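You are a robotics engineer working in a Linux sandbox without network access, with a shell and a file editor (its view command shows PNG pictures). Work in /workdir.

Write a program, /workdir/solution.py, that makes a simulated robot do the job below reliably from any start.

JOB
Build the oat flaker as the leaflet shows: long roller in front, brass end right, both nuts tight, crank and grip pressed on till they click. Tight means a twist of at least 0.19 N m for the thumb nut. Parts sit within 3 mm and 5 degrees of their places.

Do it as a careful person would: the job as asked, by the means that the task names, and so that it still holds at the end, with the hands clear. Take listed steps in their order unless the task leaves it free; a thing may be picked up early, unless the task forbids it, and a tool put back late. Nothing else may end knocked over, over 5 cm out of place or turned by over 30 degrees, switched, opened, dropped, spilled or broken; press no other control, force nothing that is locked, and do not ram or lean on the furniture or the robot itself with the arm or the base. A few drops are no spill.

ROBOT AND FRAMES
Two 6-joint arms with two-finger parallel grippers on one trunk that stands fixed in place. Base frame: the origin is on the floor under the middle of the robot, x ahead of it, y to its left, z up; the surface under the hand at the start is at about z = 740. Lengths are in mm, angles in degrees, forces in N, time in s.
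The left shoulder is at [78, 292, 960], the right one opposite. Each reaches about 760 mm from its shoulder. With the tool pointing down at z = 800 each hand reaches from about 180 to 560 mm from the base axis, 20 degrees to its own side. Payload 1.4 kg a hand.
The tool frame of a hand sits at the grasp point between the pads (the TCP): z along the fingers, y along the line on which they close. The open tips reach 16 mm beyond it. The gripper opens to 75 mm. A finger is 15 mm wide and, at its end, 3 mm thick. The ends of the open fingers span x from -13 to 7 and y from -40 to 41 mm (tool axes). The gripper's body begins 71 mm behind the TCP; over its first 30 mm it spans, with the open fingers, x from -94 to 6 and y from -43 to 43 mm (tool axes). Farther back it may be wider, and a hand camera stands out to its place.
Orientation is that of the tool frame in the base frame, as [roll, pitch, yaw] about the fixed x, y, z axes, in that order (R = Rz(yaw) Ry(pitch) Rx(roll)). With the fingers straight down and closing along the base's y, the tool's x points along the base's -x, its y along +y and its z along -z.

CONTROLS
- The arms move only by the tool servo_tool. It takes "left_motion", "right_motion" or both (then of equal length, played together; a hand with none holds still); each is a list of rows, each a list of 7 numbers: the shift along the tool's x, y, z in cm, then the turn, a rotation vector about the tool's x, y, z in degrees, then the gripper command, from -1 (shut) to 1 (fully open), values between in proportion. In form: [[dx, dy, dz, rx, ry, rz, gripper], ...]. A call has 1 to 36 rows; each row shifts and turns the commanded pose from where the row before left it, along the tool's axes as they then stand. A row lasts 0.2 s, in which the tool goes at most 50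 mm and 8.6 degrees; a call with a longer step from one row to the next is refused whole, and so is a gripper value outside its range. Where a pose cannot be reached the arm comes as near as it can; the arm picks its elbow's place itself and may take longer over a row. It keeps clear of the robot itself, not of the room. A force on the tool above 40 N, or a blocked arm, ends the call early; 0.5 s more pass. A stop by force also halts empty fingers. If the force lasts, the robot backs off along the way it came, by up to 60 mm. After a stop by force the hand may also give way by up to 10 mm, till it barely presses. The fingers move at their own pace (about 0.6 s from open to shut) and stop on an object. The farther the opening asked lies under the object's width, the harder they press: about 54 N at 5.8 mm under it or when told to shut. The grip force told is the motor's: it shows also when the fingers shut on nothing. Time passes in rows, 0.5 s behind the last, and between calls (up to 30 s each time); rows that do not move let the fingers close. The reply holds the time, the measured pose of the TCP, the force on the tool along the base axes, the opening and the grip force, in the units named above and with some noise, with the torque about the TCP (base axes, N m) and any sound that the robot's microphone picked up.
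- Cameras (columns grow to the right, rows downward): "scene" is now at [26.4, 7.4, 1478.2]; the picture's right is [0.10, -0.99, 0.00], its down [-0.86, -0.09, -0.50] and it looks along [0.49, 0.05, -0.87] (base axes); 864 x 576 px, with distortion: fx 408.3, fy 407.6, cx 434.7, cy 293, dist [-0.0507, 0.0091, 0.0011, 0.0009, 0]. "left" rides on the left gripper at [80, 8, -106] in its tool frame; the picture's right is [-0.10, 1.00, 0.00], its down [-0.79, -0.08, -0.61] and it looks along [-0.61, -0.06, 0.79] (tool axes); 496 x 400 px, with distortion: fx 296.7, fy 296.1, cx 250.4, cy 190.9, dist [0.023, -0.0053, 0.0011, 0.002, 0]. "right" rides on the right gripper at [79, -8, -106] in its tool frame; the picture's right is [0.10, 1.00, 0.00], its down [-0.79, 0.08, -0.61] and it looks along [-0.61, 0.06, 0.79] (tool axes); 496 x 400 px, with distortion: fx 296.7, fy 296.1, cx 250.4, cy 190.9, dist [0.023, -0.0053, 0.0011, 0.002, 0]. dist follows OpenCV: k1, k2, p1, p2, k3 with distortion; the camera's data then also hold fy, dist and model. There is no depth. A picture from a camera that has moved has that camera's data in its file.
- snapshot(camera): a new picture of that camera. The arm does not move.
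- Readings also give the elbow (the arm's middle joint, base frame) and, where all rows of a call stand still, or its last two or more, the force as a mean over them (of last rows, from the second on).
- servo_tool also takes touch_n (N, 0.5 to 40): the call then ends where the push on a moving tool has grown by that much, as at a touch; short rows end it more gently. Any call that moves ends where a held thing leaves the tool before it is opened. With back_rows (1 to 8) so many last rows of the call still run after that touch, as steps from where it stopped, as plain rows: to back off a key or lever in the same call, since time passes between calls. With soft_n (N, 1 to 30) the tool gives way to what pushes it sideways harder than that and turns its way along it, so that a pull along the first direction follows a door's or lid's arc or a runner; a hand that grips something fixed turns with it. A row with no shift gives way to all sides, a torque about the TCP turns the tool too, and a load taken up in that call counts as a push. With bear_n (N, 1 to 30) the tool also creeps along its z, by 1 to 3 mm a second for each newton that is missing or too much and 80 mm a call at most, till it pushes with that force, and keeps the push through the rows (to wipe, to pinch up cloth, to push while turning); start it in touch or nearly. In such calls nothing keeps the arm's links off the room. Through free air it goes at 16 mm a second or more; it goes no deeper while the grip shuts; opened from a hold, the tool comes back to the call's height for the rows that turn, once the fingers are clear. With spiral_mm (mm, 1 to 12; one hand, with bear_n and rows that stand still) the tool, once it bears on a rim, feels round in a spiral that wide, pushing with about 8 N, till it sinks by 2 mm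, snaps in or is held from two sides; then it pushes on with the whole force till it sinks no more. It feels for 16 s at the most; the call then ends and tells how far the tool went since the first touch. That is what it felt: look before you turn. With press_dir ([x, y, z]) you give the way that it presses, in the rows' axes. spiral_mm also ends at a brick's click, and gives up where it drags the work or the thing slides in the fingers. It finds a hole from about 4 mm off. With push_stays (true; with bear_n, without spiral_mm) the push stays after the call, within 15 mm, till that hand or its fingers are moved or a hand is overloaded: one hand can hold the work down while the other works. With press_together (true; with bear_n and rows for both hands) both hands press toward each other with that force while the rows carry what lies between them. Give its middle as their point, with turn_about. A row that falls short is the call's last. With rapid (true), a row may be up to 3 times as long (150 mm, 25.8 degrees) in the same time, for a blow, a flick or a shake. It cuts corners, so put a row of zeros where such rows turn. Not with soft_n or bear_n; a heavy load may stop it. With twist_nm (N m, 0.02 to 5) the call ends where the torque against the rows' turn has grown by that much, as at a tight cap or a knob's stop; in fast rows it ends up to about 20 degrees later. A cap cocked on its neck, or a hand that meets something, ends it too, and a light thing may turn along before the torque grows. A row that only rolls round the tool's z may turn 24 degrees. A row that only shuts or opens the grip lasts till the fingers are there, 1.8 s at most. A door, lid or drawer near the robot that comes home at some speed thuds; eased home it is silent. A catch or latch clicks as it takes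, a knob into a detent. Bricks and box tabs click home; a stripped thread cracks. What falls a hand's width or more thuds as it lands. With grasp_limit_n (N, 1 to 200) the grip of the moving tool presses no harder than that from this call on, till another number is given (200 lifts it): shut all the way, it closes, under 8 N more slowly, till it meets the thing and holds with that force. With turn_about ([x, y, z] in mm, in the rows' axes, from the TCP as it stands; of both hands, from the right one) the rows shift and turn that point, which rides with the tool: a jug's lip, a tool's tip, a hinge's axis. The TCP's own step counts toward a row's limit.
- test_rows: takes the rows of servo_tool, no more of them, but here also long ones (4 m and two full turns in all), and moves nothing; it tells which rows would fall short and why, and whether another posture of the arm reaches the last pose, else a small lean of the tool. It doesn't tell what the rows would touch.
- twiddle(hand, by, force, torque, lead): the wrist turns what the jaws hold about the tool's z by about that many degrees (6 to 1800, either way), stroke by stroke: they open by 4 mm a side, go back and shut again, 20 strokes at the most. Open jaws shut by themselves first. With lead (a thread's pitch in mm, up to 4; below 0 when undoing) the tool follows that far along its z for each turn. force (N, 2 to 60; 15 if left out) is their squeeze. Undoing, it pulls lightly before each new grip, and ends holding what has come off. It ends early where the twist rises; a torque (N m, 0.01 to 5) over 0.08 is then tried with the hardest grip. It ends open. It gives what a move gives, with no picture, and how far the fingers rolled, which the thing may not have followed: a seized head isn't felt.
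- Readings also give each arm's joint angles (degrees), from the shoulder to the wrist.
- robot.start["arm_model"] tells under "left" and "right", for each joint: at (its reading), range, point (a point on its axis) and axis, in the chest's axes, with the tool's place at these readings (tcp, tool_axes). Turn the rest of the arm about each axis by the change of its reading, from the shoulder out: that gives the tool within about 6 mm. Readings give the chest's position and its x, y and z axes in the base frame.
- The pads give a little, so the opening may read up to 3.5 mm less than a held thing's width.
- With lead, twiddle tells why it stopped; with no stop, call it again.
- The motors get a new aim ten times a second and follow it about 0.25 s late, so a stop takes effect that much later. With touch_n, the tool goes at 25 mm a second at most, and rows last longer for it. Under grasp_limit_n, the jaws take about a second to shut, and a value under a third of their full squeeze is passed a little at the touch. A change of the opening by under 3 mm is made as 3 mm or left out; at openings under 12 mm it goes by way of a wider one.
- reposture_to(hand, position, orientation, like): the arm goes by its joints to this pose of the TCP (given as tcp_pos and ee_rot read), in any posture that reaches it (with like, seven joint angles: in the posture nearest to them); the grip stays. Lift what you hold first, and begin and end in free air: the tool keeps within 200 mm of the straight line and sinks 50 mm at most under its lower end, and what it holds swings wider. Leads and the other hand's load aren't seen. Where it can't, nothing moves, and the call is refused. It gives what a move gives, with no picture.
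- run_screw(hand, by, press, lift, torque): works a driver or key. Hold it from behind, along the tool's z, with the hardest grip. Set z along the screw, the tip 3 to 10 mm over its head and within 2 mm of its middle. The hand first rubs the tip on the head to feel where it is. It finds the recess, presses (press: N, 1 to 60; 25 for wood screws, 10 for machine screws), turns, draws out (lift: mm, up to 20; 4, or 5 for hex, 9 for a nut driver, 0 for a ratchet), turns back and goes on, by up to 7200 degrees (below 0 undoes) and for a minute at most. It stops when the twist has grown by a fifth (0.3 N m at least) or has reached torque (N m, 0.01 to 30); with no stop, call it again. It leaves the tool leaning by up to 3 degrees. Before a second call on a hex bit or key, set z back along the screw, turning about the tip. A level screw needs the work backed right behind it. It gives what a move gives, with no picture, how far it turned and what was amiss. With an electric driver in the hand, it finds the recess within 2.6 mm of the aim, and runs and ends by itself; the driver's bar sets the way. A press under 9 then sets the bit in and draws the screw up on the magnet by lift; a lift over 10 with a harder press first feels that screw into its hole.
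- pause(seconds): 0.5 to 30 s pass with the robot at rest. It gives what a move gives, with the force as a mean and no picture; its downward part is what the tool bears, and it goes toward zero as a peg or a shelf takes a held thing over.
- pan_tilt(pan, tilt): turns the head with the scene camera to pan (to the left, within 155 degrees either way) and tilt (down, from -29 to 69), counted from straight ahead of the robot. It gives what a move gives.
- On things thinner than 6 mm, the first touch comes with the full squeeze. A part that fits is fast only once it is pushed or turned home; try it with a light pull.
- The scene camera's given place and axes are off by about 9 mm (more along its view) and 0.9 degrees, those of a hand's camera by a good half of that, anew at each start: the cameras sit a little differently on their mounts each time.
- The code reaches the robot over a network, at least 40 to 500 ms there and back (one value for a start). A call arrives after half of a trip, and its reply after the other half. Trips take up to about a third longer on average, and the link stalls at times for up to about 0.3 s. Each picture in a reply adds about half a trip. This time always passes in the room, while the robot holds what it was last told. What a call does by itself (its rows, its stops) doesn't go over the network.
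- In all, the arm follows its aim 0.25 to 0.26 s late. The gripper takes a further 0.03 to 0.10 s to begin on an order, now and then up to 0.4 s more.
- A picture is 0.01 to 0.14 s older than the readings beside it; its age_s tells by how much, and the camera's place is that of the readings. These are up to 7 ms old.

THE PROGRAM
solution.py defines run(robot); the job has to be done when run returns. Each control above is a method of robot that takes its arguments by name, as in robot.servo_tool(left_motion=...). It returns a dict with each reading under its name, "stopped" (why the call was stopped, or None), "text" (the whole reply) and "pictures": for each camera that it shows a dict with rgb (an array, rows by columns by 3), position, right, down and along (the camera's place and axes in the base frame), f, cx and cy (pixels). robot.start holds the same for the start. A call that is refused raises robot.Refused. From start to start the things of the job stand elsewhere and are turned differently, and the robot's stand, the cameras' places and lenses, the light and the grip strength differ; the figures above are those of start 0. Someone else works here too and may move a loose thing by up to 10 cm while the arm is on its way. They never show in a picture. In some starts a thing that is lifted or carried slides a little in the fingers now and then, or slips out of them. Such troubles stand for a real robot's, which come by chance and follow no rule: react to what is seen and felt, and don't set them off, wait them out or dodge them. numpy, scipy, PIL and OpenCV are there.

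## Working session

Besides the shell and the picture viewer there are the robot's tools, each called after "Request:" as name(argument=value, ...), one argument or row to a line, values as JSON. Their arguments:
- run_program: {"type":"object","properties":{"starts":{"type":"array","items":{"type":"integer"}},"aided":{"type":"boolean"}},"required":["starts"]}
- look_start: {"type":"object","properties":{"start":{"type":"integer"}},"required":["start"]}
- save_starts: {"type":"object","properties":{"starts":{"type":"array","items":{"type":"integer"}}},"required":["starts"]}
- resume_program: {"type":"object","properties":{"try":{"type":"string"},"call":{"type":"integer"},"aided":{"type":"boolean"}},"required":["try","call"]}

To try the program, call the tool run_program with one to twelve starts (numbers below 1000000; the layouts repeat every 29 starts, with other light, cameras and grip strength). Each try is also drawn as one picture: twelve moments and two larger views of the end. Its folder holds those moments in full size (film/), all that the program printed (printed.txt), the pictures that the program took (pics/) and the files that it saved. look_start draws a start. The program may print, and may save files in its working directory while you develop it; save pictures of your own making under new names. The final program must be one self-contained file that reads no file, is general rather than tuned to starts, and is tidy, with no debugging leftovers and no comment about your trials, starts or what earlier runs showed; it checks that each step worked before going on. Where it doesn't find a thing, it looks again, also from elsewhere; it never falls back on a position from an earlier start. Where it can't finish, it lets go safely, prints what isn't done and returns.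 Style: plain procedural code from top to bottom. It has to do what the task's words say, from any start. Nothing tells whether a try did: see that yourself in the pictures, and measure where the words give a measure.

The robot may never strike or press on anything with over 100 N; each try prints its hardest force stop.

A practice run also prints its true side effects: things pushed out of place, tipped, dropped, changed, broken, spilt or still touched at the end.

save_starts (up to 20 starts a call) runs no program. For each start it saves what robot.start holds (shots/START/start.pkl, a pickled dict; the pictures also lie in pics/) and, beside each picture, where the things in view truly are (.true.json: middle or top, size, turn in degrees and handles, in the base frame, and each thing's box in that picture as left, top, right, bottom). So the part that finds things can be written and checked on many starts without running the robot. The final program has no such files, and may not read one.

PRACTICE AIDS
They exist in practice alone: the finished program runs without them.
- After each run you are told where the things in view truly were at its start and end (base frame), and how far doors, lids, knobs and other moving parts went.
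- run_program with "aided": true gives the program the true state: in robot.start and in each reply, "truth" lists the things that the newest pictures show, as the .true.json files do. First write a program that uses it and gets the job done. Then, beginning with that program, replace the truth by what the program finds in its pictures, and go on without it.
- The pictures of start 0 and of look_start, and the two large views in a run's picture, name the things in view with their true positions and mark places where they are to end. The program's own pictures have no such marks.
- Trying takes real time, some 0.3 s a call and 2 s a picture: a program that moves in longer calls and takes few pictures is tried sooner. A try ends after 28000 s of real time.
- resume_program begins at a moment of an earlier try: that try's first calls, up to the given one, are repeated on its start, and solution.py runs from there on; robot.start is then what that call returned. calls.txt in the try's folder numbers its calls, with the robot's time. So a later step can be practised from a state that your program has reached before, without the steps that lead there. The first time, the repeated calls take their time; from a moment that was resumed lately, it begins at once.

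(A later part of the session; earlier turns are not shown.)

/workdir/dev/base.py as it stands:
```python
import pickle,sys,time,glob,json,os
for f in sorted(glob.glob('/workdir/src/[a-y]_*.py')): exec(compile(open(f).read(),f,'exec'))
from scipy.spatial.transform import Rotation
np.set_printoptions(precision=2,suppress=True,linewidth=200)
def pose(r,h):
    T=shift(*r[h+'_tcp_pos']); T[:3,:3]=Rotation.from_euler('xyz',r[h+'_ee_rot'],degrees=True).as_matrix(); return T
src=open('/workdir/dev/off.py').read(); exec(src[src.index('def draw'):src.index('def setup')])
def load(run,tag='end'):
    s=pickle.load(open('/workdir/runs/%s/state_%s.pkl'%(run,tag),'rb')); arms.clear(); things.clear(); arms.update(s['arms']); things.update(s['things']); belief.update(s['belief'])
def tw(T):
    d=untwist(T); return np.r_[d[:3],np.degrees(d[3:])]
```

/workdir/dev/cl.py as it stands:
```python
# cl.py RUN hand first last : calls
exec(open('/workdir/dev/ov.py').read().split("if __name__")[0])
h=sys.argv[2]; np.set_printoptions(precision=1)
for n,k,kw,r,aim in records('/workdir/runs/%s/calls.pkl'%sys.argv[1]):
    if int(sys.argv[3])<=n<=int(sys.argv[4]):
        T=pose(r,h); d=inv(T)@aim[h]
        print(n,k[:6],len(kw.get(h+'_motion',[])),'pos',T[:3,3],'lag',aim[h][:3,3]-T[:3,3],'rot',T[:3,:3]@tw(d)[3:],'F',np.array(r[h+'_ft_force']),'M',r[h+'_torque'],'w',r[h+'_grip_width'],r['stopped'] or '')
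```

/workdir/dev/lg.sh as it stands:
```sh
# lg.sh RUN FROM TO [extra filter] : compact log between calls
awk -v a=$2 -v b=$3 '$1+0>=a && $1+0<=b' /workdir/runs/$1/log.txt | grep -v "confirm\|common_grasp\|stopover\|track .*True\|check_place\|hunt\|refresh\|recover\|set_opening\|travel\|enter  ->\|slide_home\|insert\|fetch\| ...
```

```bash
cd /workdir; for s in 12 20 6; do echo "--- $s"; awk '/STEP 15/{f=1} /STEP 16/{f=0} f' runs/020_start$s/log.txt | grep -E "STEP|MISHAP|BORE|PRESS|HEIGHT|SWING|LIKE|lead <|inspect <|take|SKIP|fetch" | cut -c1-170 | head -24; done
```

```text
--- 12
 716  1760 ==== STEP 15 grip
 719  1764 BORE end 47 contrast 0.018431664 eye [ 220.6 -145.     9.5]
 719  1764  fetch (grip) [ 333. -327.  748.] [-20.  34.  -0.]
 719  1764   take grip [right g167 open37 cost1.2 way[-15.  29.  31.]] [ 0.  0. 25.]
 727  1783  fetch  -> (grip,[right g167 open37 cost2.0 way[-17.  27.  32.]])  
 727  1783  LIKE [ 0.  0.  0. 90.  0.  0.] tool [ 6.   3.4 -7.2]
 730  1794  inspect <grip> -> False off [42.4  2.7  8.8] rot [-1.8  0.7 -0.4] F [-2.  1. 10.] 
 733  1801   inspect <grip> -> False off [28.9  0.2  8. ] rot [-2.   0.9  0.4] F [-10.  10.  21.] 
 735  1805   inspect <grip> -> False off [22.   0.4  7.2] rot [-1.7 -0.6 -1. ] F [-8. 10. 21.] 
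 737  1809   inspect <grip> -> False off [17.9  0.7  5.8] rot [-2.2 -0.5 -1.1] F [-4.  9. 14.] 
 739  1813   inspect <grip> -> False off [17.1  0.3  4.8] rot [-1.4 -1.  -1.2] F [-1.  5. 11.] 
 740  1816   lead <grip> 21..13 0 0 -> {..} off [11.4  1.1 -1.3] rot [ 0.2 -0.2 -0.9] F [-0.  6. 11.] 
 741  1820  lead <grip> 11..6 2 0.5 -> {..} off [  0.7   2.6 -10.4] rot [ 2.5 -0.3 -2.1] F [-1.  7. 11.] 
 742  1823  lead <grip> 1..0 4 0.5 -> {..} off [-17.6   6.1 -33.6] rot [ 6.7 -2.1 -5.2] F [1. 4. 5.] 
 743  1827  lead <grip> -18..0 6 0.5 -> {..} off [-25.4   8.3 -37.8] rot [ 7.  -3.  -6.9] F [-0. -3.  1.] 
 745  1828  inspect <grip> -> False off [-27.1   5.1 -56.5] rot [10.2 -4.4 -0.8] F [2. 4. 5.] 
 746  1830   CALL servo_tool {} | right hand out of reach, approached as far as the arm can: row 1 (row 1: the arm can't take that pose from this posture; short by 0.0 mm
 746  1830 MISHAP a pose was out of reach
 753  1856 ==== STEP 15 grip
 756  1860 BORE end 47 contrast 0.0464921 eye [ 163.3  -40.7 -192.1]
 756  1860  fetch (grip) [ 343. -345.  748.] [-30.  26.  -0.]
 756  1860   take grip [right g247 open37 cost0.3 way[  3. -12.  43.]] [ 0.  0. 25.]
 762  1873 MISHAP the fingers missed the grip
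 766  1881 ==== STEP 15 grip
--- 20
 707  1660 ==== STEP 15 grip
 710  1665 BORE end 47 contrast 0.34144092 eye [169.9  22.4 186.7]
 710  1665  fetch (grip) [360. -37. 787.] [ -1. -40.  -0.]
 710  1665   take grip [left g237 open37 cost0.3 way[ 0. 11. 44.]] [ 0.  0. 25.]
 716  1677 MISHAP stopped in row 4 (left hand): the force on the tool passed its limit at 47 N (the readings are from after the stop); the commanded pose is now the measu
 718  1682 ==== STEP 15 grip
 721  1686 BORE end 0 contrast 0.3340094 eye [-127.2  -24.3  189.9]
 721  1686  fetch (grip) [360. -37. 787.] [ -1. -40.  -0.]
 721  1686   take grip [left g237 open37 cost0.3 way[ 0. 11. 44.]] [ 0.  0. 25.]
 727  1698 MISHAP stopped in row 4 (left hand): the force on the tool passed its limit at 43 N (the readings are from after the stop); the commanded pose is now the measu
 729  1703 ==== STEP 15 grip
 732  1708 BORE end 0 contrast 0.24800634 eye [-127.2  -27.1  188.1]
 732  1708  fetch (grip) [360. -37. 787.] [ -1. -40.  -0.]
 732  1708   take grip [left g237 open37 cost0.3 way[ 0. 11. 44.]] [ 0.  0. 25.]
 738  1720 MISHAP stopped in row 4 (left hand): the force on the tool passed its limit at 44 N (the readings are from after the stop); the commanded pose is now the measu
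 738  1720 ==== SKIPPED 15
--- 6
 827  2135 ==== STEP 15 grip
 830  2139 BORE end 47 contrast -0.04000044 eye [208.5  29.1 144.8]
 830  2139  fetch (grip) [425. -13. 787.] [  0. -40.  -0.]
 830  2139    take grip [left g85 open37 cost0.2 way[-11.   0.  44.]] [ 0.  0. 25.]
 841  2169 MISHAP stopped in row 4 (left hand): the force on the tool passed its limit at 44 N (the readings are from after the stop); the commanded pose is now the measu
 922  2347 ==== STEP 15 grip
 925  2351 BORE end 47 contrast -0.027272224 eye [206.7 117.1 -83.3]
 925  2351  fetch (grip) [425. -13. 787.] [ -0. -40.  -0.]
 925  2351    take grip [left g150 open37 cost0.3 way[ 0. -0. 45.]] [ 0.  0. 25.]
 937  2385 MISHAP stopped in row 7 (left hand): the force on the tool passed its limit at 42 N (the readings are from after the stop); the commanded pose is now the measu
1017  2562 ==== STEP 15 grip
1020  2566 BORE end 47 contrast -0.056877136 eye [ 208.3 -139.4   48.4]
1020  2566  fetch (grip) [425. -13. 787.] [ -0. -40.  -0.]
1020  2566    take grip [left g150 open37 cost0.2 way[ 0. -0. 45.]] [ 0.  0. 25.]
1033  2602 MISHAP stopped in row 3 (left hand): the force on the tool passed its limit at 43 N (the readings are from after the stop); the commanded pose is now the measu
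1033  2602 ==== SKIPPED 15
```

```bash
cd /workdir; awk '/STEP 12/{f=1} /STEP 13/{f=0} f' runs/020_start12/log.txt | cut -c1-190 | sed -n 1,45p; python3 dev/cl.py 020_start12 left 536 546 | cut -c1-220
```

```text
 516  1280 ==== STEP 12 nut
 516  1280 fetch (nut 1,nut 2) [397. 144. 879.] [ 0.  0. 35.]
 516  1280  common_grasp {..} {..} -> ([left g122 open40 cost0.2 way[ 0. -0. 45.]],[left g122 open40 cost1.3 way[ 0. -0. 45.]])  
 516  1280  take nut 2 [left g122 open40 cost0.2 way[ 0. -0. 45.]] [ 0.  0. 25.]
 516  1280   reach_for nut 2 [left g122 open40 cost0.2 way[ 0. -0. 45.]]
 517  1284    travel left [352. 245. 807.] 40.5 ->   
 517  1284    check_place left nut 2
 518  1284     confirm base:0.88 rack:0.65
 518  1284     track nut 2 True m0.72/q0.72/L198/s1 m0.72/q0.72/L198/s0 moved [-0.  -0.6  0.   0.   0.  -0. ]
 520  1291    check_place left nut 2
 521  1291     confirm base:0.84 rack:0.65
 521  1291     track nut 2 True m0.78/q0.78/L217/s1 m0.78/q0.78/L217/s0 moved [ 0.2 -0.3  0.  -0.   0.  -0. ]
 523  1297   set_opening left 0 ->   
 525  1299   track nut 2 True m0.74/q0.74/L205/s1 m0.74/q0.74/L199/s1 moved [ 0.6 -0.2 -0.  -0.1 -0.1  0. ]
 525  1299 fetch  -> (nut 2,[left g122 open40 cost1.3 way[ 0. -0. 45.]])  
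 526  1308 travel left [397. 144. 933.] ->   
 527  1308 track nut 2 True m0.77/q0.77/L205/s1 m0.81/q0.81/L195/s0 moved [ 0.  -0.  -0.2 -0.   0.4 -0. ]
 527  1308 track base True m0.72/q0.73/L1582/s4 m0.63/q0.64/L1602/s4 moved [-0.3  0.5 -0.3 -0.1 -0.1 -0.1]
 527  1308 confirm deck:0.73 cheek1:0.66 cheek2:0.29 short:0.34 bearing3:0.69 bearing2:0.72 long:0.20 keeper2:0.46
 527  1308 inspect <nut 2> -> True off [-0.3 -0.4 34.9] rot [0.8 0.4 0.6] F [-2.  1. -0.] 
 530  1315 track nut 2 True m0.77/q0.78/L205/s0 m0.81/q0.81/L192/s0 moved [ 0.1 -0.  -0.1 -0.   0.2 -0. ]
 530  1315 track base True m0.71/q0.73/L1631/s5 m0.68/q0.70/L1631/s7 moved [-0.4  0.2 -0.1 -0.  -0.1  0.1]
 530  1315 confirm deck:0.75 cheek1:0.65 cheek2:0.43 bearing2:0.81 bearing3:0.75 short:0.32 long:0.19 keeper2:0.29
 530  1315 inspect <nut 2> -> True off [ 1.3  0.1 14.2] rot [0.2 0.3 0. ] F [-0. -0. -1.] 
 532  1319 track nut 2 True m0.76/q0.76/L204/s0 m0.78/q0.78/L196/s0 moved [ 0.  -0.  -0.1 -0.   0.1 -0. ]
 532  1319 track base True m0.72/q0.72/L1647/s3 m0.72/q0.74/L1648/s7 moved [-0.1 -0.1  0.  -0.  -0.1  0. ]
 532  1319 confirm deck:0.76 cheek1:0.69 cheek2:0.40 bearing2:0.83 bearing3:0.69 short:0.33 long:0.19 keeper2:0.37
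 532  1319 inspect <nut 2> -> True off [ 1.3  0.4 13.4] rot [0.5 0.4 0.3] F [0. 0. 0.] 
 534  1323 track nut 2 True m0.74/q0.76/L199/s0 m0.76/q0.79/L195/s0 moved [ 0.1 -0.  -0.1 -0.   0.1 -0. ]
 534  1323 track base True m0.69/q0.71/L1630/s4 m0.68/q0.69/L1625/s4 moved [-0.5  0.2  0.  -0.  -0.   0.2]
 534  1323 confirm deck:0.76 cheek1:0.64 cheek2:0.47 bearing2:0.81 bearing3:0.71 short:0.30 long:0.16 keeper2:0.31
 534  1323 inspect <nut 2> -> True off [ 1.2 -0.  13.9] rot [ 0.1  0.2 -0. ] F [ 0.  1. -0.] 
 536  1327 track nut 2 True m0.75/q0.78/L198/s0 m0.75/q0.78/L195/s0 moved [ 0.  -0.  -0.1 -0.   0.1 -0. ]
 536  1327 track base True m0.69/q0.70/L1643/s2 m0.70/q0.72/L1643/s7 moved [ 0.2 -0.  -0.  -0.  -0.  -0. ]
 536  1327 confirm deck:0.76 cheek1:0.66 cheek2:0.40 bearing2:0.79 bearing3:0.74 short:0.41 long:0.16 keeper2:0.45
 536  1327 inspect <nut 2> -> True off [-0.3  0.8 14.3] rot [ 0.1  0.3 -0.1] F [-2.  1. -1.] 
 537  1330 lead <nut 2> 13..7 0 0 -> {..} off [ 0.4  1.1 10.7] rot [ 0.4 -0.2 -0.1] F [-1.  1.  0.] 
 538  1335 lead <nut 2> 7*16 3 0.4 -> {..} off [ 0.4  0.9 10.5] rot [ 0.3 -0.1  0. ] F [ 2. -1.  5.] 
 539  1336 lead <nut 2> (10.5,10.5,10.5,10.5) 2 0 -> {..} off [ 0.2 -1.   7.6] rot [-0.4 -0.  -0. ] F [-2.  1. -1.] 
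 540  1361 CALL twiddle {'hand': 'left', 'by': 360, 'force': 15, 'torque': 0.3, 'lead': 1.5} | fingers rolled: 3.0 strokes: 3 stopped: the arm has no room for the strokes
 541  1361 track nut 2 True m0.54/q0.66/L202/s4 m0.61/q0.72/L188/s1 moved [ 0.7  0.5 -1.  -0.   0.5  0. ]
 541  1361 confirm deck:0.72
 541  1361 NUT [  0.4  -0.9   5.7  -0.2   0.4 -45. ] tool [-4.  -0.4  1.5  0.8 -0.2 15.1] 23.9
 542  1363 CALL servo_tool {} | left hand out of reach, approached as far as the arm can: row 1 (row 1: joint 6 at its end (1 is at the shoulder); short by 7.0 mm and 0.0 degrees) left joint
 542  1363 MISHAP a pose was out of reach
537 servo_ 8 pos [405.3 147.4 905.3] lag [-1.2 -0.8 -5.7] rot [0.1 0.5 0.1] F [-0.9  0.8  0.1] M [0.05, 0.01, 0.03] w 23.6 
538 servo_ 16 pos [405.2 147.4 905.1] lag [ -6.   -0.4 -12.8] rot [0.1 2.  0.1] F [ 1.9 -1.3  4.8] M [-0.04, -0.02, 0.0] w 23.6 
539 servo_ 4 pos [403.5 147.4 902.4] lag [-2.5 -0.6 -4.2] rot [-0.   0.8  0.1] F [-1.8  0.6 -0.7] M [0.0, -0.01, -0.02] w 23.6 
540 twiddl 0 pos [399.8 144.4 899.2] lag [ 1.2  2.4 -1. ] rot [ 1.   0.4 15.3] F [ 1.2  0.  -0.4] M [-0.03, 0.06, -0.01] w 23.9 the arm has no room for the strokes
542 servo_ 11 pos [399.6 144.5 899.2] lag [ 3.3  0.7 -0.5] rot [-0.2 -0.2  0.2] F [-0.9  1.1 -0.8] M [-0.01, 0.05, -0.03] w 24.2 
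543 servo_ 11 pos [402.3 144.5 945.4] lag [1.3 1.2 0.5] rot [ 0.1 -0.   0.4] F [-5.2  3.4 -2.8] M [-0.03, -0.04, 0.0] w 24.5 
544 servo_ 25 pos [ 238.7  500.6 1006.8] lag [-2.1  0.3  2.8] rot [0.4 0.  0.3] F [ 1.3 -1.1 -1.5] M [0.0, -0.04, -0.03] w 24.5 
546 servo_ 25 pos [401.  145.6 948.2] lag [ 1.1  0.1 -2.7] rot [ 0.1  0.2 -0.2] F [-2.2  1.  -1.6] M [-0.02, 0.0, 0.0] w 40.3 
```

```bash
cd /workdir; bash dev/lg.sh 020_start20 707 718 | cut -c1-170; grep -n "base" runs/020_start20/log.txt | awk -F: '$1>1090 && $1<1200' | cut -c1-150 | head -20; python3 dev/cl.py 020_start20 left 710 717 | cut -c1-200
```

```text
 707 1660 ==== STEP 15 grip
 707 1660 look_at left [394. 215. 751.] 190 -60.0
 709 1665 look_at 
 710 1665 BORE end 47 contrast 0.34144092 eye [169.9 22.4 186.7]
 710 1665 slip_on grip crank [10. 0. -63.] 17.6
 710 1665 take grip [left g237 open37 cost0.3 way[0. 11. 44.]] [0. 0. 25.]
 710 1665 reach_for grip [left g237 open37 cost0.3 way[0. 11. 44.]]
 716 1677 CALL servo_tool {} | left joints allow a turn about the tool's z of: [30.0, -210.0] stops so far: 1, the hardest at 47 N stopped in row 4 (l
 716 1677 MISHAP stopped in row 4 (left hand): the force on the tool passed its limit at 47 N (the readings are from after the stop); the commanded po
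 718 1682 ==== STEP 15 grip
 718 1682 look_at left [394. 215. 751.] 190 -60.0
1092: 660  1548  confirm base:0.54 cheek1:0.64 keeper2:0.48 bearing2:0.65 bearing1:0.69 long:0.68 short:0.25
1101: 664  1556  track base True m0.74/q0.78/L762/s10 m0.75/q0.77/L751/s4 moved [ 2.9  0.6 -1.7  0.  -0.3  0.1]
1107: 666  1564  track base True m0.76/q0.77/L1118/s1 m0.77/q0.77/L1118/s1 moved [-0.1 -0.4  0.1  0.1  0.  -0.1]
1110: 668  1569  track base True m0.76/q0.77/L1085/s2 m0.77/q0.77/L1086/s1 moved [ 0.3  0.1  0.  -0.1  0.  -0. ]
1124: 682  1593  track base False m0.15/q0.27/L1102/s1 m0.17/q0.31/L1014/s2 moved [ 0. -0.  0. -0. -0. -0.]
1132: 684  1601  track base False m0.05/q0.12/L721/s0 m0.03/q0.17/L707/s9 moved [ 0.  0.  0.  0. -0.  0.]
1148: 688  1613      track base False m0.05/q0.17/L937/s2 m0.05/q0.25/L899/s13 moved [-0.  0.  0.  0. -0.  0.]
1151: 690  1617      track base False m0.06/q0.17/L1018/s1 m0.05/q0.21/L876/s9 moved [ 0.  0.  0.  0.  0. -0.]
1169: 698  1638      track base False m0.06/q0.20/L767/s4 m0.05/q0.24/L854/s11 moved [0. 0. 0. 0. 0. 0.]
1172: 700  1642      track base False m0.06/q0.18/L884/s3 m0.06/q0.22/L848/s6 moved [-0.  0.  0. -0. -0. -0.]
1187: 710  1665  confirm base:0.25 cheek2:0.60
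1197: 712  1667      confirm base:0.23
711 servo_ 5 pos [392.  224.2 806.1] lag [-1.1 -1.2 -1.6] rot [-0.6  0.3 -0.4] F [0.7 0.7 2.4] M [-0.23, 0.06, 0.04] w 36.7 
713 servo_ 14 pos [391.5 219.8 800.8] lag [ -1.9  -3.5 -17.5] rot [ 1.9  0.  -0.9] F [-1.2  7.  12. ] M [-1.47, 0.3, -0.26] w 36.9 
714 servo_ 13 pos [391.4 220.4 801.4] lag [ -3.3  -6.2 -33.6] rot [ 3.4 -0.3 -1.1] F [-0.2 14.7 23.4] M [-2.89, 0.73, -0.6] w 36.9 
716 servo_ 17 pos [384.2 219.2 802.1] lag [ -1.  -12.8 -73.8] rot [ 5.6 -2.4 -1.3] F [-0.5  0.7  0.8] M [0.0, 0.05, -0.01] w 36.7 stopped in row 4 (left hand): the force on the tool passed its limit a
717 servo_ 21 pos [ 222.5  506.7 1001.3] lag [-1.   2.3  7.9] rot [-0.5  1.4  0.3] F [-0.9 -0.2 -1.5] M [-0.02, -0.08, 0.01] w 36.7 
```

```bash
cd /workdir; for f in runs/020_start*/log.txt; do grep -n "held thing left" $f | grep MISHAP | cut -d: -f1 | while read n; do echo "== $f"; awk -v n=$n 'NR>=n-14 && NR<=n' $f | grep -E "set_opening|travel|MISHAP|take |track .* moved|inspect|lead" | cut -c1-150 | tail -5; done; done; grep -h -A3 -i "side effect" runs/020_start*/printed.txt | head
```

```text
== runs/020_start0/log.txt
 458  1060     track deck True m0.92/q0.93/L1363/s3 m0.93/q0.93/L1363/s2 moved [ 0.  -0.7 -1.1 -0.  -0.2 -0. ]
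 461  1066     track deck True m0.86/q0.92/L1392/s3 m0.87/q0.92/L1395/s0 moved [ 0.9  0.5 -0.1  0.1 -0.  -0.1]
 463  1071   set_opening right 0 ->   
 466  1074   track deck False m0.17/q0.29/L1345/s19 m0.23/q0.29/L1347/s3 moved [ 0.  0.  0.  0.  0. -0.]
 467  1075 MISHAP stopped in row 1 (right hand): the held thing left the tool; the commanded pose is now the measured one
== runs/020_start0/log.txt
 528  1238     track deck True m0.81/q0.81/L869/s1 m0.81/q0.81/L868/s0 moved [ 0.5 -0.5 -0.  -0.1 -0.  -0. ]
 530  1241     track deck True m0.84/q0.86/L959/s6 m0.86/q0.86/L958/s1 moved [-1.2  0.3  0.1 -0.1  0.   0.1]
 532  1246   set_opening left 0 ->   
 535  1249   track nut 2 True m0.47/q0.62/L218/s5 m0.53/q0.68/L221/s1 moved [ 1.   0.1 -1.1  0.2 -1.7 -0. ]
 536  1251 MISHAP stopped in row 3 (left hand): the held thing left the tool; the commanded pose is now the measured one
== runs/020_start0/log.txt
 725  1633    travel left [414. 149. 961.] 40.5 ->   
 726  1633     track base True m0.73/q0.74/L1400/s6 m0.74/q0.77/L1406/s7 moved [-1.4 -0.2 -0.4 -0.1  0.1  0. ]
 729  1640     track base True m0.75/q0.77/L1445/s5 m0.72/q0.73/L1433/s3 moved [-0.8  0.5 -0.2 -0.   0.   0.1]
 731  1645   set_opening left 0 ->   
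 732  1646 MISHAP stopped in row 3 (left hand): the held thing left the tool; the commanded pose is now the measured one
== runs/020_start12/log.txt
 428  1073    set_opening left 0 ->   
 430  1075    track keeper 1 True m0.63/q0.64/L662/s2 m0.65/q0.65/L659/s1 moved [-0.4 -0.6 -0.4  0.2 -0.2 -0.1]
 431  1079    travel left [550. 396. 793.] ->   
 432  1079    track keeper 1 True m0.44/q0.66/L656/s1 m0.44/q0.66/L665/s0 moved [-0.1 -0.1  0.1  0.1 -0.1 -0.2]
 433  1082 MISHAP stopped in row 7 (left hand): the held thing left the tool; the commanded pose is now the measured one
== runs/020_start20/log.txt
 500  1185     track nut 1 True m0.79/q0.79/L210/s1 m0.80/q0.80/L210/s0 moved [ 0.3  0.1 -0.1  0.   0.1 -0. ]
 503  1192     track nut 1 True m0.79/q0.79/L229/s1 m0.79/q0.79/L229/s0 moved [ 0.1  0.3 -0.1  0.   0.1  0.1]
 506  1200   set_opening left 0 ->   
 508  1202   track nut 1 True m0.76/q0.77/L220/s2 m0.80/q0.80/L210/s1 moved [-0.  -0.2 -0.7 -0.1  0.1  0. ]
 509  1204 MISHAP stopped in row 5 (left hand): the held thing left the tool; the commanded pose is now the measured one
== runs/020_start22/log.txt
  36   105    travel left [352.  96. 807.] 40.5 ->   
  37   105     track nut 2 True m0.73/q0.74/L205/s4 m0.74/q0.74/L205/s1 moved [ 2.2  0.8 -0.2  0.  -0.2  0.5]
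  40   112     track nut 2 True m0.77/q0.78/L224/s5 m0.78/q0.78/L224/s0 moved [-1.2 -0.2  0.2 -0.  -0.1 -0.1]
  43   120   set_opening left 0 ->   
  44   121 MISHAP stopped in row 5 (left hand): the held thing left the tool; the commanded pose is now the measured one
== runs/020_start22/log.txt
 328   779     track bearing 4 True m0.68/q0.68/L525/s2 m0.69/q0.69/L524/s0 moved [-0.3 -0.8  0.1 -0.   0.1 -0.1]
 330   783     track bearing 4 True m0.71/q0.71/L584/s0 m0.71/q0.71/L584/s0 moved [ 0.2 -0.   0.1 -0.   0.1  0.1]
 333   791   set_opening left 0 ->   
 335   792   track bearing 4 True m0.62/q0.62/L575/s1 m0.63/q0.63/L574/s0 moved [ 0.  -0.3 -0.4 -0.4  0.1 -0. ]
 336   796 MISHAP stopped in row 9 (left hand): the held thing left the tool; the commanded pose is now the measured one
```

```bash
cd /workdir; grep -h "inspect <" runs/020_start*/log.txt | sed -E 's/.*inspect <([a-z]+).*-> (True|False).*/\1 \2/' | sort | uniq -c | tr '\n' ';'; echo; grep -n "busy" src/*.py | cut -c1-140; grep -h -B4 "inspect <.*False" runs/020_start*/log.txt | grep "track.*False" | cut -c1-130 | awk '{$1="";$2="";print}' | cut -c1-90 | head -40
```

```text
      1 bearing False;     93 bearing True;      4 box False;     90 cheek True;      6 crank True;     14 deck True;      6 grip False;     27 hopper False;      8 hopper True;     20 keeper True;      9 lid False;      5 lid True;     14 long True;      4 nut False;     25 nut True;      9 short True;
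src/f_find.py:98:    busy = cv2.blur((edge_map(view, 1).max(0) > 0.4) * ~mask[0] * 1.0, (2 * size, 2 * size))
src/f_find.py:99:    cells = cells[index[(look_up(likely[None], 0, uv) > 0.12) & (look_up(busy[None], 0, uv) > min(0.12, 2.0 / size))]]
src/h_plan.py:78:    worlds = [surroundings(hand, (name,), None if arms[OTHER[hand]]["busy"] else PARKED[OTHER[hand]]) for hand in HANDS]
src/i_look.py:18:                          span=0.0, busy=False, exit=None, trail=np.zeros(6), given=inv(reading) @ camera_place(picture),
src/j_handle.py:50:    if not arms[OTHER[hand]]["busy"]:
src/j_handle.py:148:        arm["busy"] = False
  track bearing 1 False m0.27/q0.49/L460/s4 m0.28/q0.49/L511/s1 moved [-0. 0. 0. -0. -0. -
  track base False m0.00/q0.00/L0/s0 m0.00/q0.00/L0/s0 moved [ 0. -0. 0. -0. 0. -0.]
  track base False m0.00/q0.00/L0/s0 m0.00/q0.00/L0/s0 moved [-0. -0. -0. 0. -0. 0.]
  track base False m0.00/q0.00/L0/s0 m0.00/q0.00/L0/s0 moved [ 0. 0. -0. -0. -0. 0.]
  track base False m0.00/q0.00/L0/s0 m0.00/q0.00/L0/s0 moved [-0. 0. 0. -0. 0. -0.]
  track base False m0.00/q0.00/L0/s0 m0.00/q0.00/L0/s0 moved [-0. 0. 0. -0. 0. 0.]
  track base False m0.00/q0.00/L0/s0 m0.00/q0.00/L0/s0 moved [-0. 0. 0. -0. 0. 0.]
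  track base False m0.00/q0.00/L0/s0 m0.00/q0.00/L0/s0 moved [-0. -0. -0. -0. 0. 0.]
  track base False m0.00/q0.00/L0/s0 m0.00/q0.00/L0/s0 moved [ 0. -0. 0. -0. -0. 0.]
  track base False m0.00/q0.00/L0/s0 m0.00/q0.00/L0/s0 moved [0. 0. 0. 0. 0. 0.]
  track base False m0.00/q0.00/L0/s0 m0.00/q0.00/L0/s0 moved [ 0. -0. 0. -0. -0. -0.]
  track nut 2 False m0.00/q0.00/L0/s0 m0.00/q0.00/L0/s0 moved [ 0. -0. -0. -0. -0. 0.]
  track base False m0.00/q0.00/L0/s0 m0.00/q0.00/L0/s0 moved [-0. -0. 0. 0. 0. -0.]
  track base False m0.00/q0.00/L0/s0 m0.00/q0.00/L0/s0 moved [ 0. -0. 0. 0. -0. -0.]
  track base False m0.00/q0.00/L0/s0 m0.00/q0.00/L0/s0 moved [-0. 0. 0. -0. -0. -0.]
  track base False m0.00/q0.00/L0/s0 m0.00/q0.00/L0/s0 moved [-0. 0. 0. 0. -0. -0.]
  track base False m0.00/q0.00/L0/s0 m0.00/q0.00/L0/s0 moved [ 0. 0. 0. 0. 0. -0.]
  track base False m0.20/q0.53/L244/s3 m0.21/q0.58/L256/s1 moved [ 0. -0. 0. 0. 0. 0.]
  track base False m0.17/q0.38/L283/s0 m0.13/q0.41/L289/s0 moved [ 0. 0. 0. -0. -0. -0.]
  track base False m0.17/q0.35/L258/s0 m0.11/q0.37/L268/s0 moved [-0. 0. 0. 0. 0. -0.]
  track base False m0.20/q0.43/L300/s0 m0.16/q0.44/L305/s0 moved [ 0. 0. -0. -0. -0. 0.]
  track deck False m0.41/q0.43/L1085/s7 m0.47/q0.50/L1079/s9 moved [-0. -0. 0. -0. -0. -0.
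  track deck False m0.40/q0.41/L1075/s5 m0.44/q0.48/L1077/s14 moved [-0. 0. 0. 0. 0. -0.]
  track deck False m0.38/q0.41/L1071/s10 m0.44/q0.45/L1066/s5 moved [-0. 0. 0. 0. -0. 0.]
  track deck False m0.32/q0.33/L1062/s5 m0.41/q0.44/L1064/s8 moved [-0. 0. 0. -0. -0. -0.]
  track deck False m0.20/q0.21/L85/s1 m0.31/q0.32/L88/s3 moved [ 0. 0. 0. 0. -0. -0.]
  track deck False m0.11/q0.12/L110/s1 m0.34/q0.39/L120/s8 moved [ 0. 0. 0. 0. -0. -0.]
  track deck False m0.17/q0.18/L100/s2 m0.39/q0.42/L121/s8 moved [-0. 0. 0. 0. 0. -0.]
  track deck False m0.10/q0.12/L104/s1 m0.33/q0.37/L131/s7 moved [-0. 0. -0. -0. -0. 0.]
  track deck False m0.12/q0.13/L111/s1 m0.33/q0.36/L119/s5 moved [ 0. -0. 0. 0. -0. 0.]
  track deck False m0.17/q0.20/L111/s1 m0.31/q0.37/L118/s4 moved [-0. 0. 0. -0. 0. 0.]
  track deck False m0.17/q0.18/L103/s1 m0.33/q0.36/L116/s5 moved [-0. 0. 0. -0. 0. 0.]
  track deck False m0.14/q0.18/L107/s2 m0.28/q0.38/L114/s4 moved [ 0. -0. 0. -0. -0. -0.]
  track deck False m0.15/q0.17/L104/s1 m0.29/q0.35/L116/s5 moved [ 0. 0. 0. -0. 0. 0.]
  track hopper False m0.06/q0.50/L1263/s5 m0.08/q0.52/L1262/s0 moved [-0. -0. 0. -0. 0. 0.
  track hopper False m0.19/q0.24/L1022/s1 m0.19/q0.24/L1031/s1 moved [ 0. -0. -0. 0. 0. -0
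  track nut 1 False m0.09/q0.51/L57/s4 m0.09/q0.51/L57/s4 moved [-0. 0. 0. -0. 0. -0.]
  track nut 1 False m0.10/q0.40/L202/s1 m0.10/q0.41/L198/s1 moved [ 0. -0. -0. 0. 0. 0.]
  track nut 1 False m0.09/q0.42/L216/s1 m0.09/q0.42/L216/s1 moved [ 0. -0. -0. 0. 0. -0.]
  track nut 1 False m0.08/q0.39/L212/s1 m0.09/q0.40/L212/s2 moved [-0. 0. 0. 0. -0. -0.]
```

```bash
cd /workdir; awk '/STEP 16/{f=1} f' runs/020_start12/log.txt | grep -E "STEP|MISHAP|DONE|track|lead <|inspect <|fetch  ->" | sed 's/  */ /g; s/\[ /[/g' | cut -c1-135 | head -70
```

```text
 780 1909 ==== STEP 16 hopper
 782 1915 track hopper True m0.61/q0.68/L706/s22 m0.66/q0.71/L685/s16 moved [-1.4 1.5 3.1 -0.4 0.6 -0.4]
 785 1922 track hopper True m0.47/q0.52/L872/s16 m0.74/q0.80/L860/s20 moved [-13. 1. 0.5 -0.1 -0.1 -1.2]
 791 1934 track hopper True m0.47/q0.49/L1139/s8 m0.57/q0.60/L1223/s7 moved [-6.1 0.8 2.6 0.5 0.2 0.2]
 791 1934 fetch -> (hopper,[right g818 open19 cost0.8 way[2. -44. 6.]]) 
 793 1943 track hopper True m0.56/q0.56/L1218/s0 m0.56/q0.56/L1215/s0 moved [-0.2 0.1 0.1 0. 0.1 -0.1]
 793 1943 track base False m0.00/q0.00/L0/s0 m0.00/q0.00/L0/s0 moved [-0. -0. -0. -0. 0. 0.]
 793 1943 inspect <hopper> -> False off [-0.4 1.2 26.9] rot [1.1 -0.6 -0.4] F [-3. -1. -0.] 
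 796 1950 track hopper True m0.58/q0.58/L1216/s0 m0.57/q0.57/L1216/s0 moved [0. 0. -0. 0. -0.1 -0. ]
 796 1950 track base False m0.00/q0.00/L0/s0 m0.00/q0.00/L0/s0 moved [0. -0. 0. -0. -0. 0.]
 796 1950 inspect <hopper> -> False off [0.3 2. 8.2] rot [0.2 -0.1 0. ] F [-0. -0. -1.] 
 798 1954 track hopper True m0.58/q0.58/L1217/s0 m0.58/q0.58/L1221/s0 moved [0.1 0. -0. 0. -0.1 0. ]
 798 1954 track base False m0.00/q0.00/L0/s0 m0.00/q0.00/L0/s0 moved [0. 0. 0. 0. 0. 0.]
 798 1954 inspect <hopper> -> False off [-0.3 1.1 10.5] rot [0.3 0. 0. ] F [-1. -1. -1.] 
 800 1958 track hopper True m0.59/q0.59/L1215/s0 m0.59/q0.60/L1222/s0 moved [-0.1 0. 0.1 0. 0. -0. ]
 800 1958 track base False m0.00/q0.00/L0/s0 m0.00/q0.00/L0/s0 moved [0. -0. 0. -0. -0. -0.]
 800 1958 inspect <hopper> -> False off [0.6 -0.3 8.8] rot [-0.1 -0.3 -0.1] F [-1. 0. -1.] 
 801 1961 lead <hopper> 10..2 0 0 -> {..} off [-1.9 1.9 6.3] rot [0.6 0.3 0.2] F [0. 0. -0.] 
 802 1966 lead <hopper> 4*20 3.5 0.4 -> {..} off [-0.8 2.9 5.4] rot [0.7 0.4 0.2] F [0. 2. 1.] 
 803 1971 lead <hopper> 4*20 3.5 0.6 -> {..} off [-0.1 0.5 5.2] rot [0. 0.1 0. ] F [2. 1. 2.] 
 805 1974 lead <hopper> 8..14 0 0 -> {..} off [0.6 -0.3 10. ] rot [-0.1 0.1 0.1] F [-6. -4. -1.] 
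 807 1977 track hopper True m0.58/q0.58/L1226/s0 m0.58/q0.58/L1218/s0 moved [0.3 -0. 0.2 -0. -0.3 -0. ]
 807 1977 track nut 2 False m0.00/q0.00/L0/s0 m0.00/q0.00/L0/s0 moved [0. -0. -0. -0. -0. 0.]
 807 1977 inspect <hopper> -> False off [-0.7 -0.9 8.2] rot [-0. -0.3 0. ] F [-4. -1. -3.] 
 809 1981 track hopper True m0.58/q0.58/L1220/s0 m0.58/q0.58/L1222/s0 moved [-0.1 0. 0. 0. 0. -0. ]
 809 1981 track base False m0.00/q0.00/L0/s0 m0.00/q0.00/L0/s0 moved [-0. -0. 0. 0. 0. -0.]
 809 1981 inspect <hopper> -> False off [-0.1 -0.1 8.4] rot [0.1 0.1 -0. ] F [-1. -1. -1.] 
 810 1985 lead <hopper> 10..2 0 0 -> {..} off [-3.3 1.4 7.5] rot [0.7 0.5 0.4] F [1. 1. -2.] 
 811 1990 lead <hopper> 4*20 3.5 0.5 -> {..} off [-2.1 -0.5 5.3] rot [0. 0.1 0.3] F [4. 1. 2.] 
 812 1995 lead <hopper> 4*20 3.5 0.7 -> {..} off [-1.3 0.3 4.9] rot [0.4 0.2 0.6] F [2. 0. 3.] 
 814 1998 lead <hopper> 8..14 0 0 -> {..} off [0.7 -1.6 11.5] rot [-0.1 -0.4 0.3] F [-2. -0. -1.] 
 816 2001 track hopper True m0.58/q0.58/L1225/s0 m0.58/q0.58/L1226/s0 moved [0.3 -0. 0.1 -0. -0.1 0. ]
 816 2001 track base False m0.00/q0.00/L0/s0 m0.00/q0.00/L0/s0 moved [0. -0. 0. 0. -0. -0.]
 816 2001 inspect <hopper> -> False off [0. 0.8 9.3] rot [0.1 -0.4 0.1] F [1. 1. -0.] 
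 817 2004 lead <hopper> 10..2 0 0 -> {..} off [-2. 0. 6.1] rot [0.1 0.5 0.2] F [2. 0. 1.] 
 818 2009 lead <hopper> 4*20 3.5 0.5 -> {..} off [-2.3 -0.1 4.9] rot [0.3 0.2 0.5] F [-1. -0. 2.] 
 819 2014 lead <hopper> 4*20 3.5 0.7 -> {..} off [-2.5 -1.2 5.1] rot [0. 0.2 0.3] F [4. 2. 3.] 
 821 2017 lead <hopper> 8..14 0 0 -> {..} off [-0.9 -1.4 11.1] rot [-0.1 0.2 0.2] F [-2. -3. -0.] 
 823 2020 track hopper True m0.58/q0.58/L1223/s0 m0.58/q0.58/L1227/s0 moved [0.1 -0. 0.1 -0. -0.1 -0. ]
 823 2020 track base False m0.00/q0.00/L0/s0 m0.00/q0.00/L0/s0 moved [-0. 0. 0. -0. -0. -0.]
 823 2020 inspect <hopper> -> False off [-0.1 -0.4 10.3] rot [-0.1 -0.2 0. ] F [0. 0. -1.] 
 824 2024 lead <hopper> 10..2 0 0 -> {..} off [-1.6 2.7 6.3] rot [0.7 0.5 0.1] F [-0. -1. 2.] 
 825 2029 lead <hopper> 4*20 3.5 0.6 -> {..} off [-1.8 -0.2 4.7] rot [0.1 0.3 0.5] F [0. -0. 4.] 
 826 2034 lead <hopper> 4*20 3.5 0.8 -> {..} off [-1.8 0.6 4.6] rot [0.4 0.4 0.4] F [-1. -1. 3.] 
 828 2037 lead <hopper> 8..14 0 0 -> {..} off [-1. 0.2 9.7] rot [-0.1 0. 0.1] F [-1. -0. -3.] 
 830 2040 track hopper True m0.58/q0.58/L1232/s0 m0.58/q0.58/L1223/s0 moved [0.3 -0.1 0.1 -0. -0.2 -0. ]
 830 2040 track base False m0.00/q0.00/L0/s0 m0.00/q0.00/L0/s0 moved [-0. 0. 0. 0. -0. -0.]
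 830 2040 inspect <hopper> -> False off [-0.9 0.7 10.3] rot [0.1 -0.1 -0.1] F [4. 4. -2.] 
 832 2044 track hopper True m0.59/q0.59/L1230/s0 m0.58/q0.58/L1221/s0 moved [-0.1 -0. 0. -0. 0. -0. ]
 832 2044 track base False m0.00/q0.00/L0/s0 m0.00/q0.00/L0/s0 moved [0. 0. 0. 0. 0. -0.]
 832 2044 inspect <hopper> -> False off [-0.5 0.7 9. ] rot [0. -0.1 0.1] F [1. -0. -2.] 
 833 2047 lead <hopper> 10..2 0 0 -> {..} off [-2.2 1.8 6.6] rot [0.9 0.5 0.2] F [5. 3. -0.] 
 834 2052 lead <hopper> 4*20 3.5 0.6 -> {..} off [-0.1 -0.1 4.9] rot [0.2 0.3 0.3] F [1. 0. 4.] 
 835 2057 lead <hopper> 4*20 3.5 0.8 -> {..} off [-0.6 1.2 5.2] rot [0.2 0.1 0.1] F [0. -0. 4.] 
 837 2060 lead <hopper> 8..14 0 0 -> {..} off [0.2 -0.2 11.4] rot [0.2 0.1 -0.1] F [-1. -0. -2.] 
 837 2060 MISHAP the hopper would not go in
 840 2067 track hopper True m0.53/q0.53/L1230/s1 m0.54/q0.54/L1228/s0 moved [0.3 -0.1 0.2 -0.1 -0.1 0. ]
 846 2081 track hopper True m0.60/q0.61/L610/s1 m0.72/q0.75/L569/s9 moved [-1.2 -7.2 -0.1 0.1 0.3 7.2]
 848 2088 ==== STEP 16 hopper
 850 2094 track hopper True m0.54/q0.55/L2056/s1 m0.54/q0.54/L2055/s0 moved [-0.2 0.5 0.4 0. 0. 0.1]
 852 2098 track hopper True m0.50/q0.52/L2267/s7 m0.52/q0.52/L2267/s1 moved [-1. -0.9 -0.3 0. 0. 0.2]
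 858 2110 track hopper False m0.18/q0.25/L2240/s20 m0.43/q0.52/L2224/s31 moved [0. 0. 0. -0. 0. -0.]
 858 2110 fetch -> (hopper,[left g351 open19 cost0.6 way[-22. -6. 39.]]) 
 860 2116 track hopper True m0.23/q0.29/L2224/s18 m0.48/q0.57/L2209/s27 moved [7.2 1.8 0.9 -0. -4.9 0.9]
 860 2116 track deck True m0.79/q0.79/L288/s2 m0.79/q0.80/L291/s1 moved [0.7 -1.6 0.5 -0.1 0. 0.1]
 860 2116 inspect <hopper> -> True off [6.4 2.7 33.5] rot [1.2 -5.6 0.8] F [-7. 7. -4.] 
 863 2124 track hopper True m0.58/q0.59/L2224/s3 m0.58/q0.58/L2223/s1 moved [0.3 0. 0.1 0.1 -0.3 -0.2]
 863 2124 track deck True m0.79/q0.81/L320/s1 m0.80/q0.84/L278/s3 moved [-0.1 0.4 0.1 -0.1 0. -0. ]
 863 2124 inspect <hopper> -> True off [1.5 -1. 11.2] rot [-0. -0.3 -0.2] F [-2. 2. -2.] 
 865 2128 track hopper True m0.59/q0.60/L2225/s1 m0.58/q0.58/L2223/s0 moved [0.1 -0. 0.1 0. -0.1 -0.1]
```

```bash
cd /workdir; export OMP_NUM_THREADS=1 OPENBLAS_NUM_THREADS=1; sed -n 1,60p dev/ov.py; python3 dev/ov.py 020_start12 3 496 782 785 798 850 863 875 2>&1 | tail -3
```

```text
# ov.py RUN cols size call[:focus[:pad]] ... -> /tmp/m.png  (overlay of the belief after each look)
exec(open('/workdir/dev/base.py').read())
def records(f):
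    out=[]
    with open(f,'rb') as h:
        while True:
            try: out.append(pickle.load(h))
            except Exception: return out
def picture_of(run,rec):
    fs=sorted((x for x in glob.glob('/workdir/runs/%s/pics/*.png'%run) if not os.path.basename(x).startswith('000')),key=lambda x:int(os.path.basename(x).split('_')[0]))
    calls=[int(l.split()[0]) for l in open('/workdir/runs/%s/calls.txt'%run) if 'snapshot' in l]
    f=fs[rec["snap"]-1]
    assert rec['rides'] in f,f
    return new_view(dict(rec['lens'],rgb=cv2.imread(f)[:,:,::-1].copy()))
if __name__=='__main__':
    run=sys.argv[1]; R={r['call']:r for r in records('/workdir/runs/%s/looks.pkl'%run)}; ims=[]
    for a in sys.argv[4:]:
        a=a.split(':'); r=R[min(R,key=lambda c:abs(c-int(a[0])))]; v=picture_of(run,r); h=r['rides']
        cov=[(s,inv(r['mount'])@U) for s,U in own_shades(h,r['width'][h])] if h!='scene' else []
        items=[(PARTS[k],T) for n,(k,T,p) in r['things'].items()] if 'raw' not in a else []
        im=draw(v,items,3,cov,pad=None)
        if len(a)>1 and a[1] not in('','raw'):
            k,T,_=r['things'][a[1].replace('_',' ')]; c=pixels(v,apply(T,PARTS[k]['mid']))*3; half=int(a[2])*3 if len(a)>2 else 300
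            if h!='scene': c=np.array(im.shape[1::-1])-c
            im=cv2.copyMakeBorder(im,1500,1500,1500,1500,cv2.BORDER_CONSTANT)[int(c[1])+1500-half:int(c[1])+1500+half,int(c[0])+1500-half:int(c[0])+1500+half].copy()
        cv2.putText(im,str(r['call']),(5,im.shape[0]//14),0,im.shape[0]/450,(255,0,255),2); ims.append(im)
    sheet(ims,int(sys.argv[2]),int(sys.argv[3]))
```

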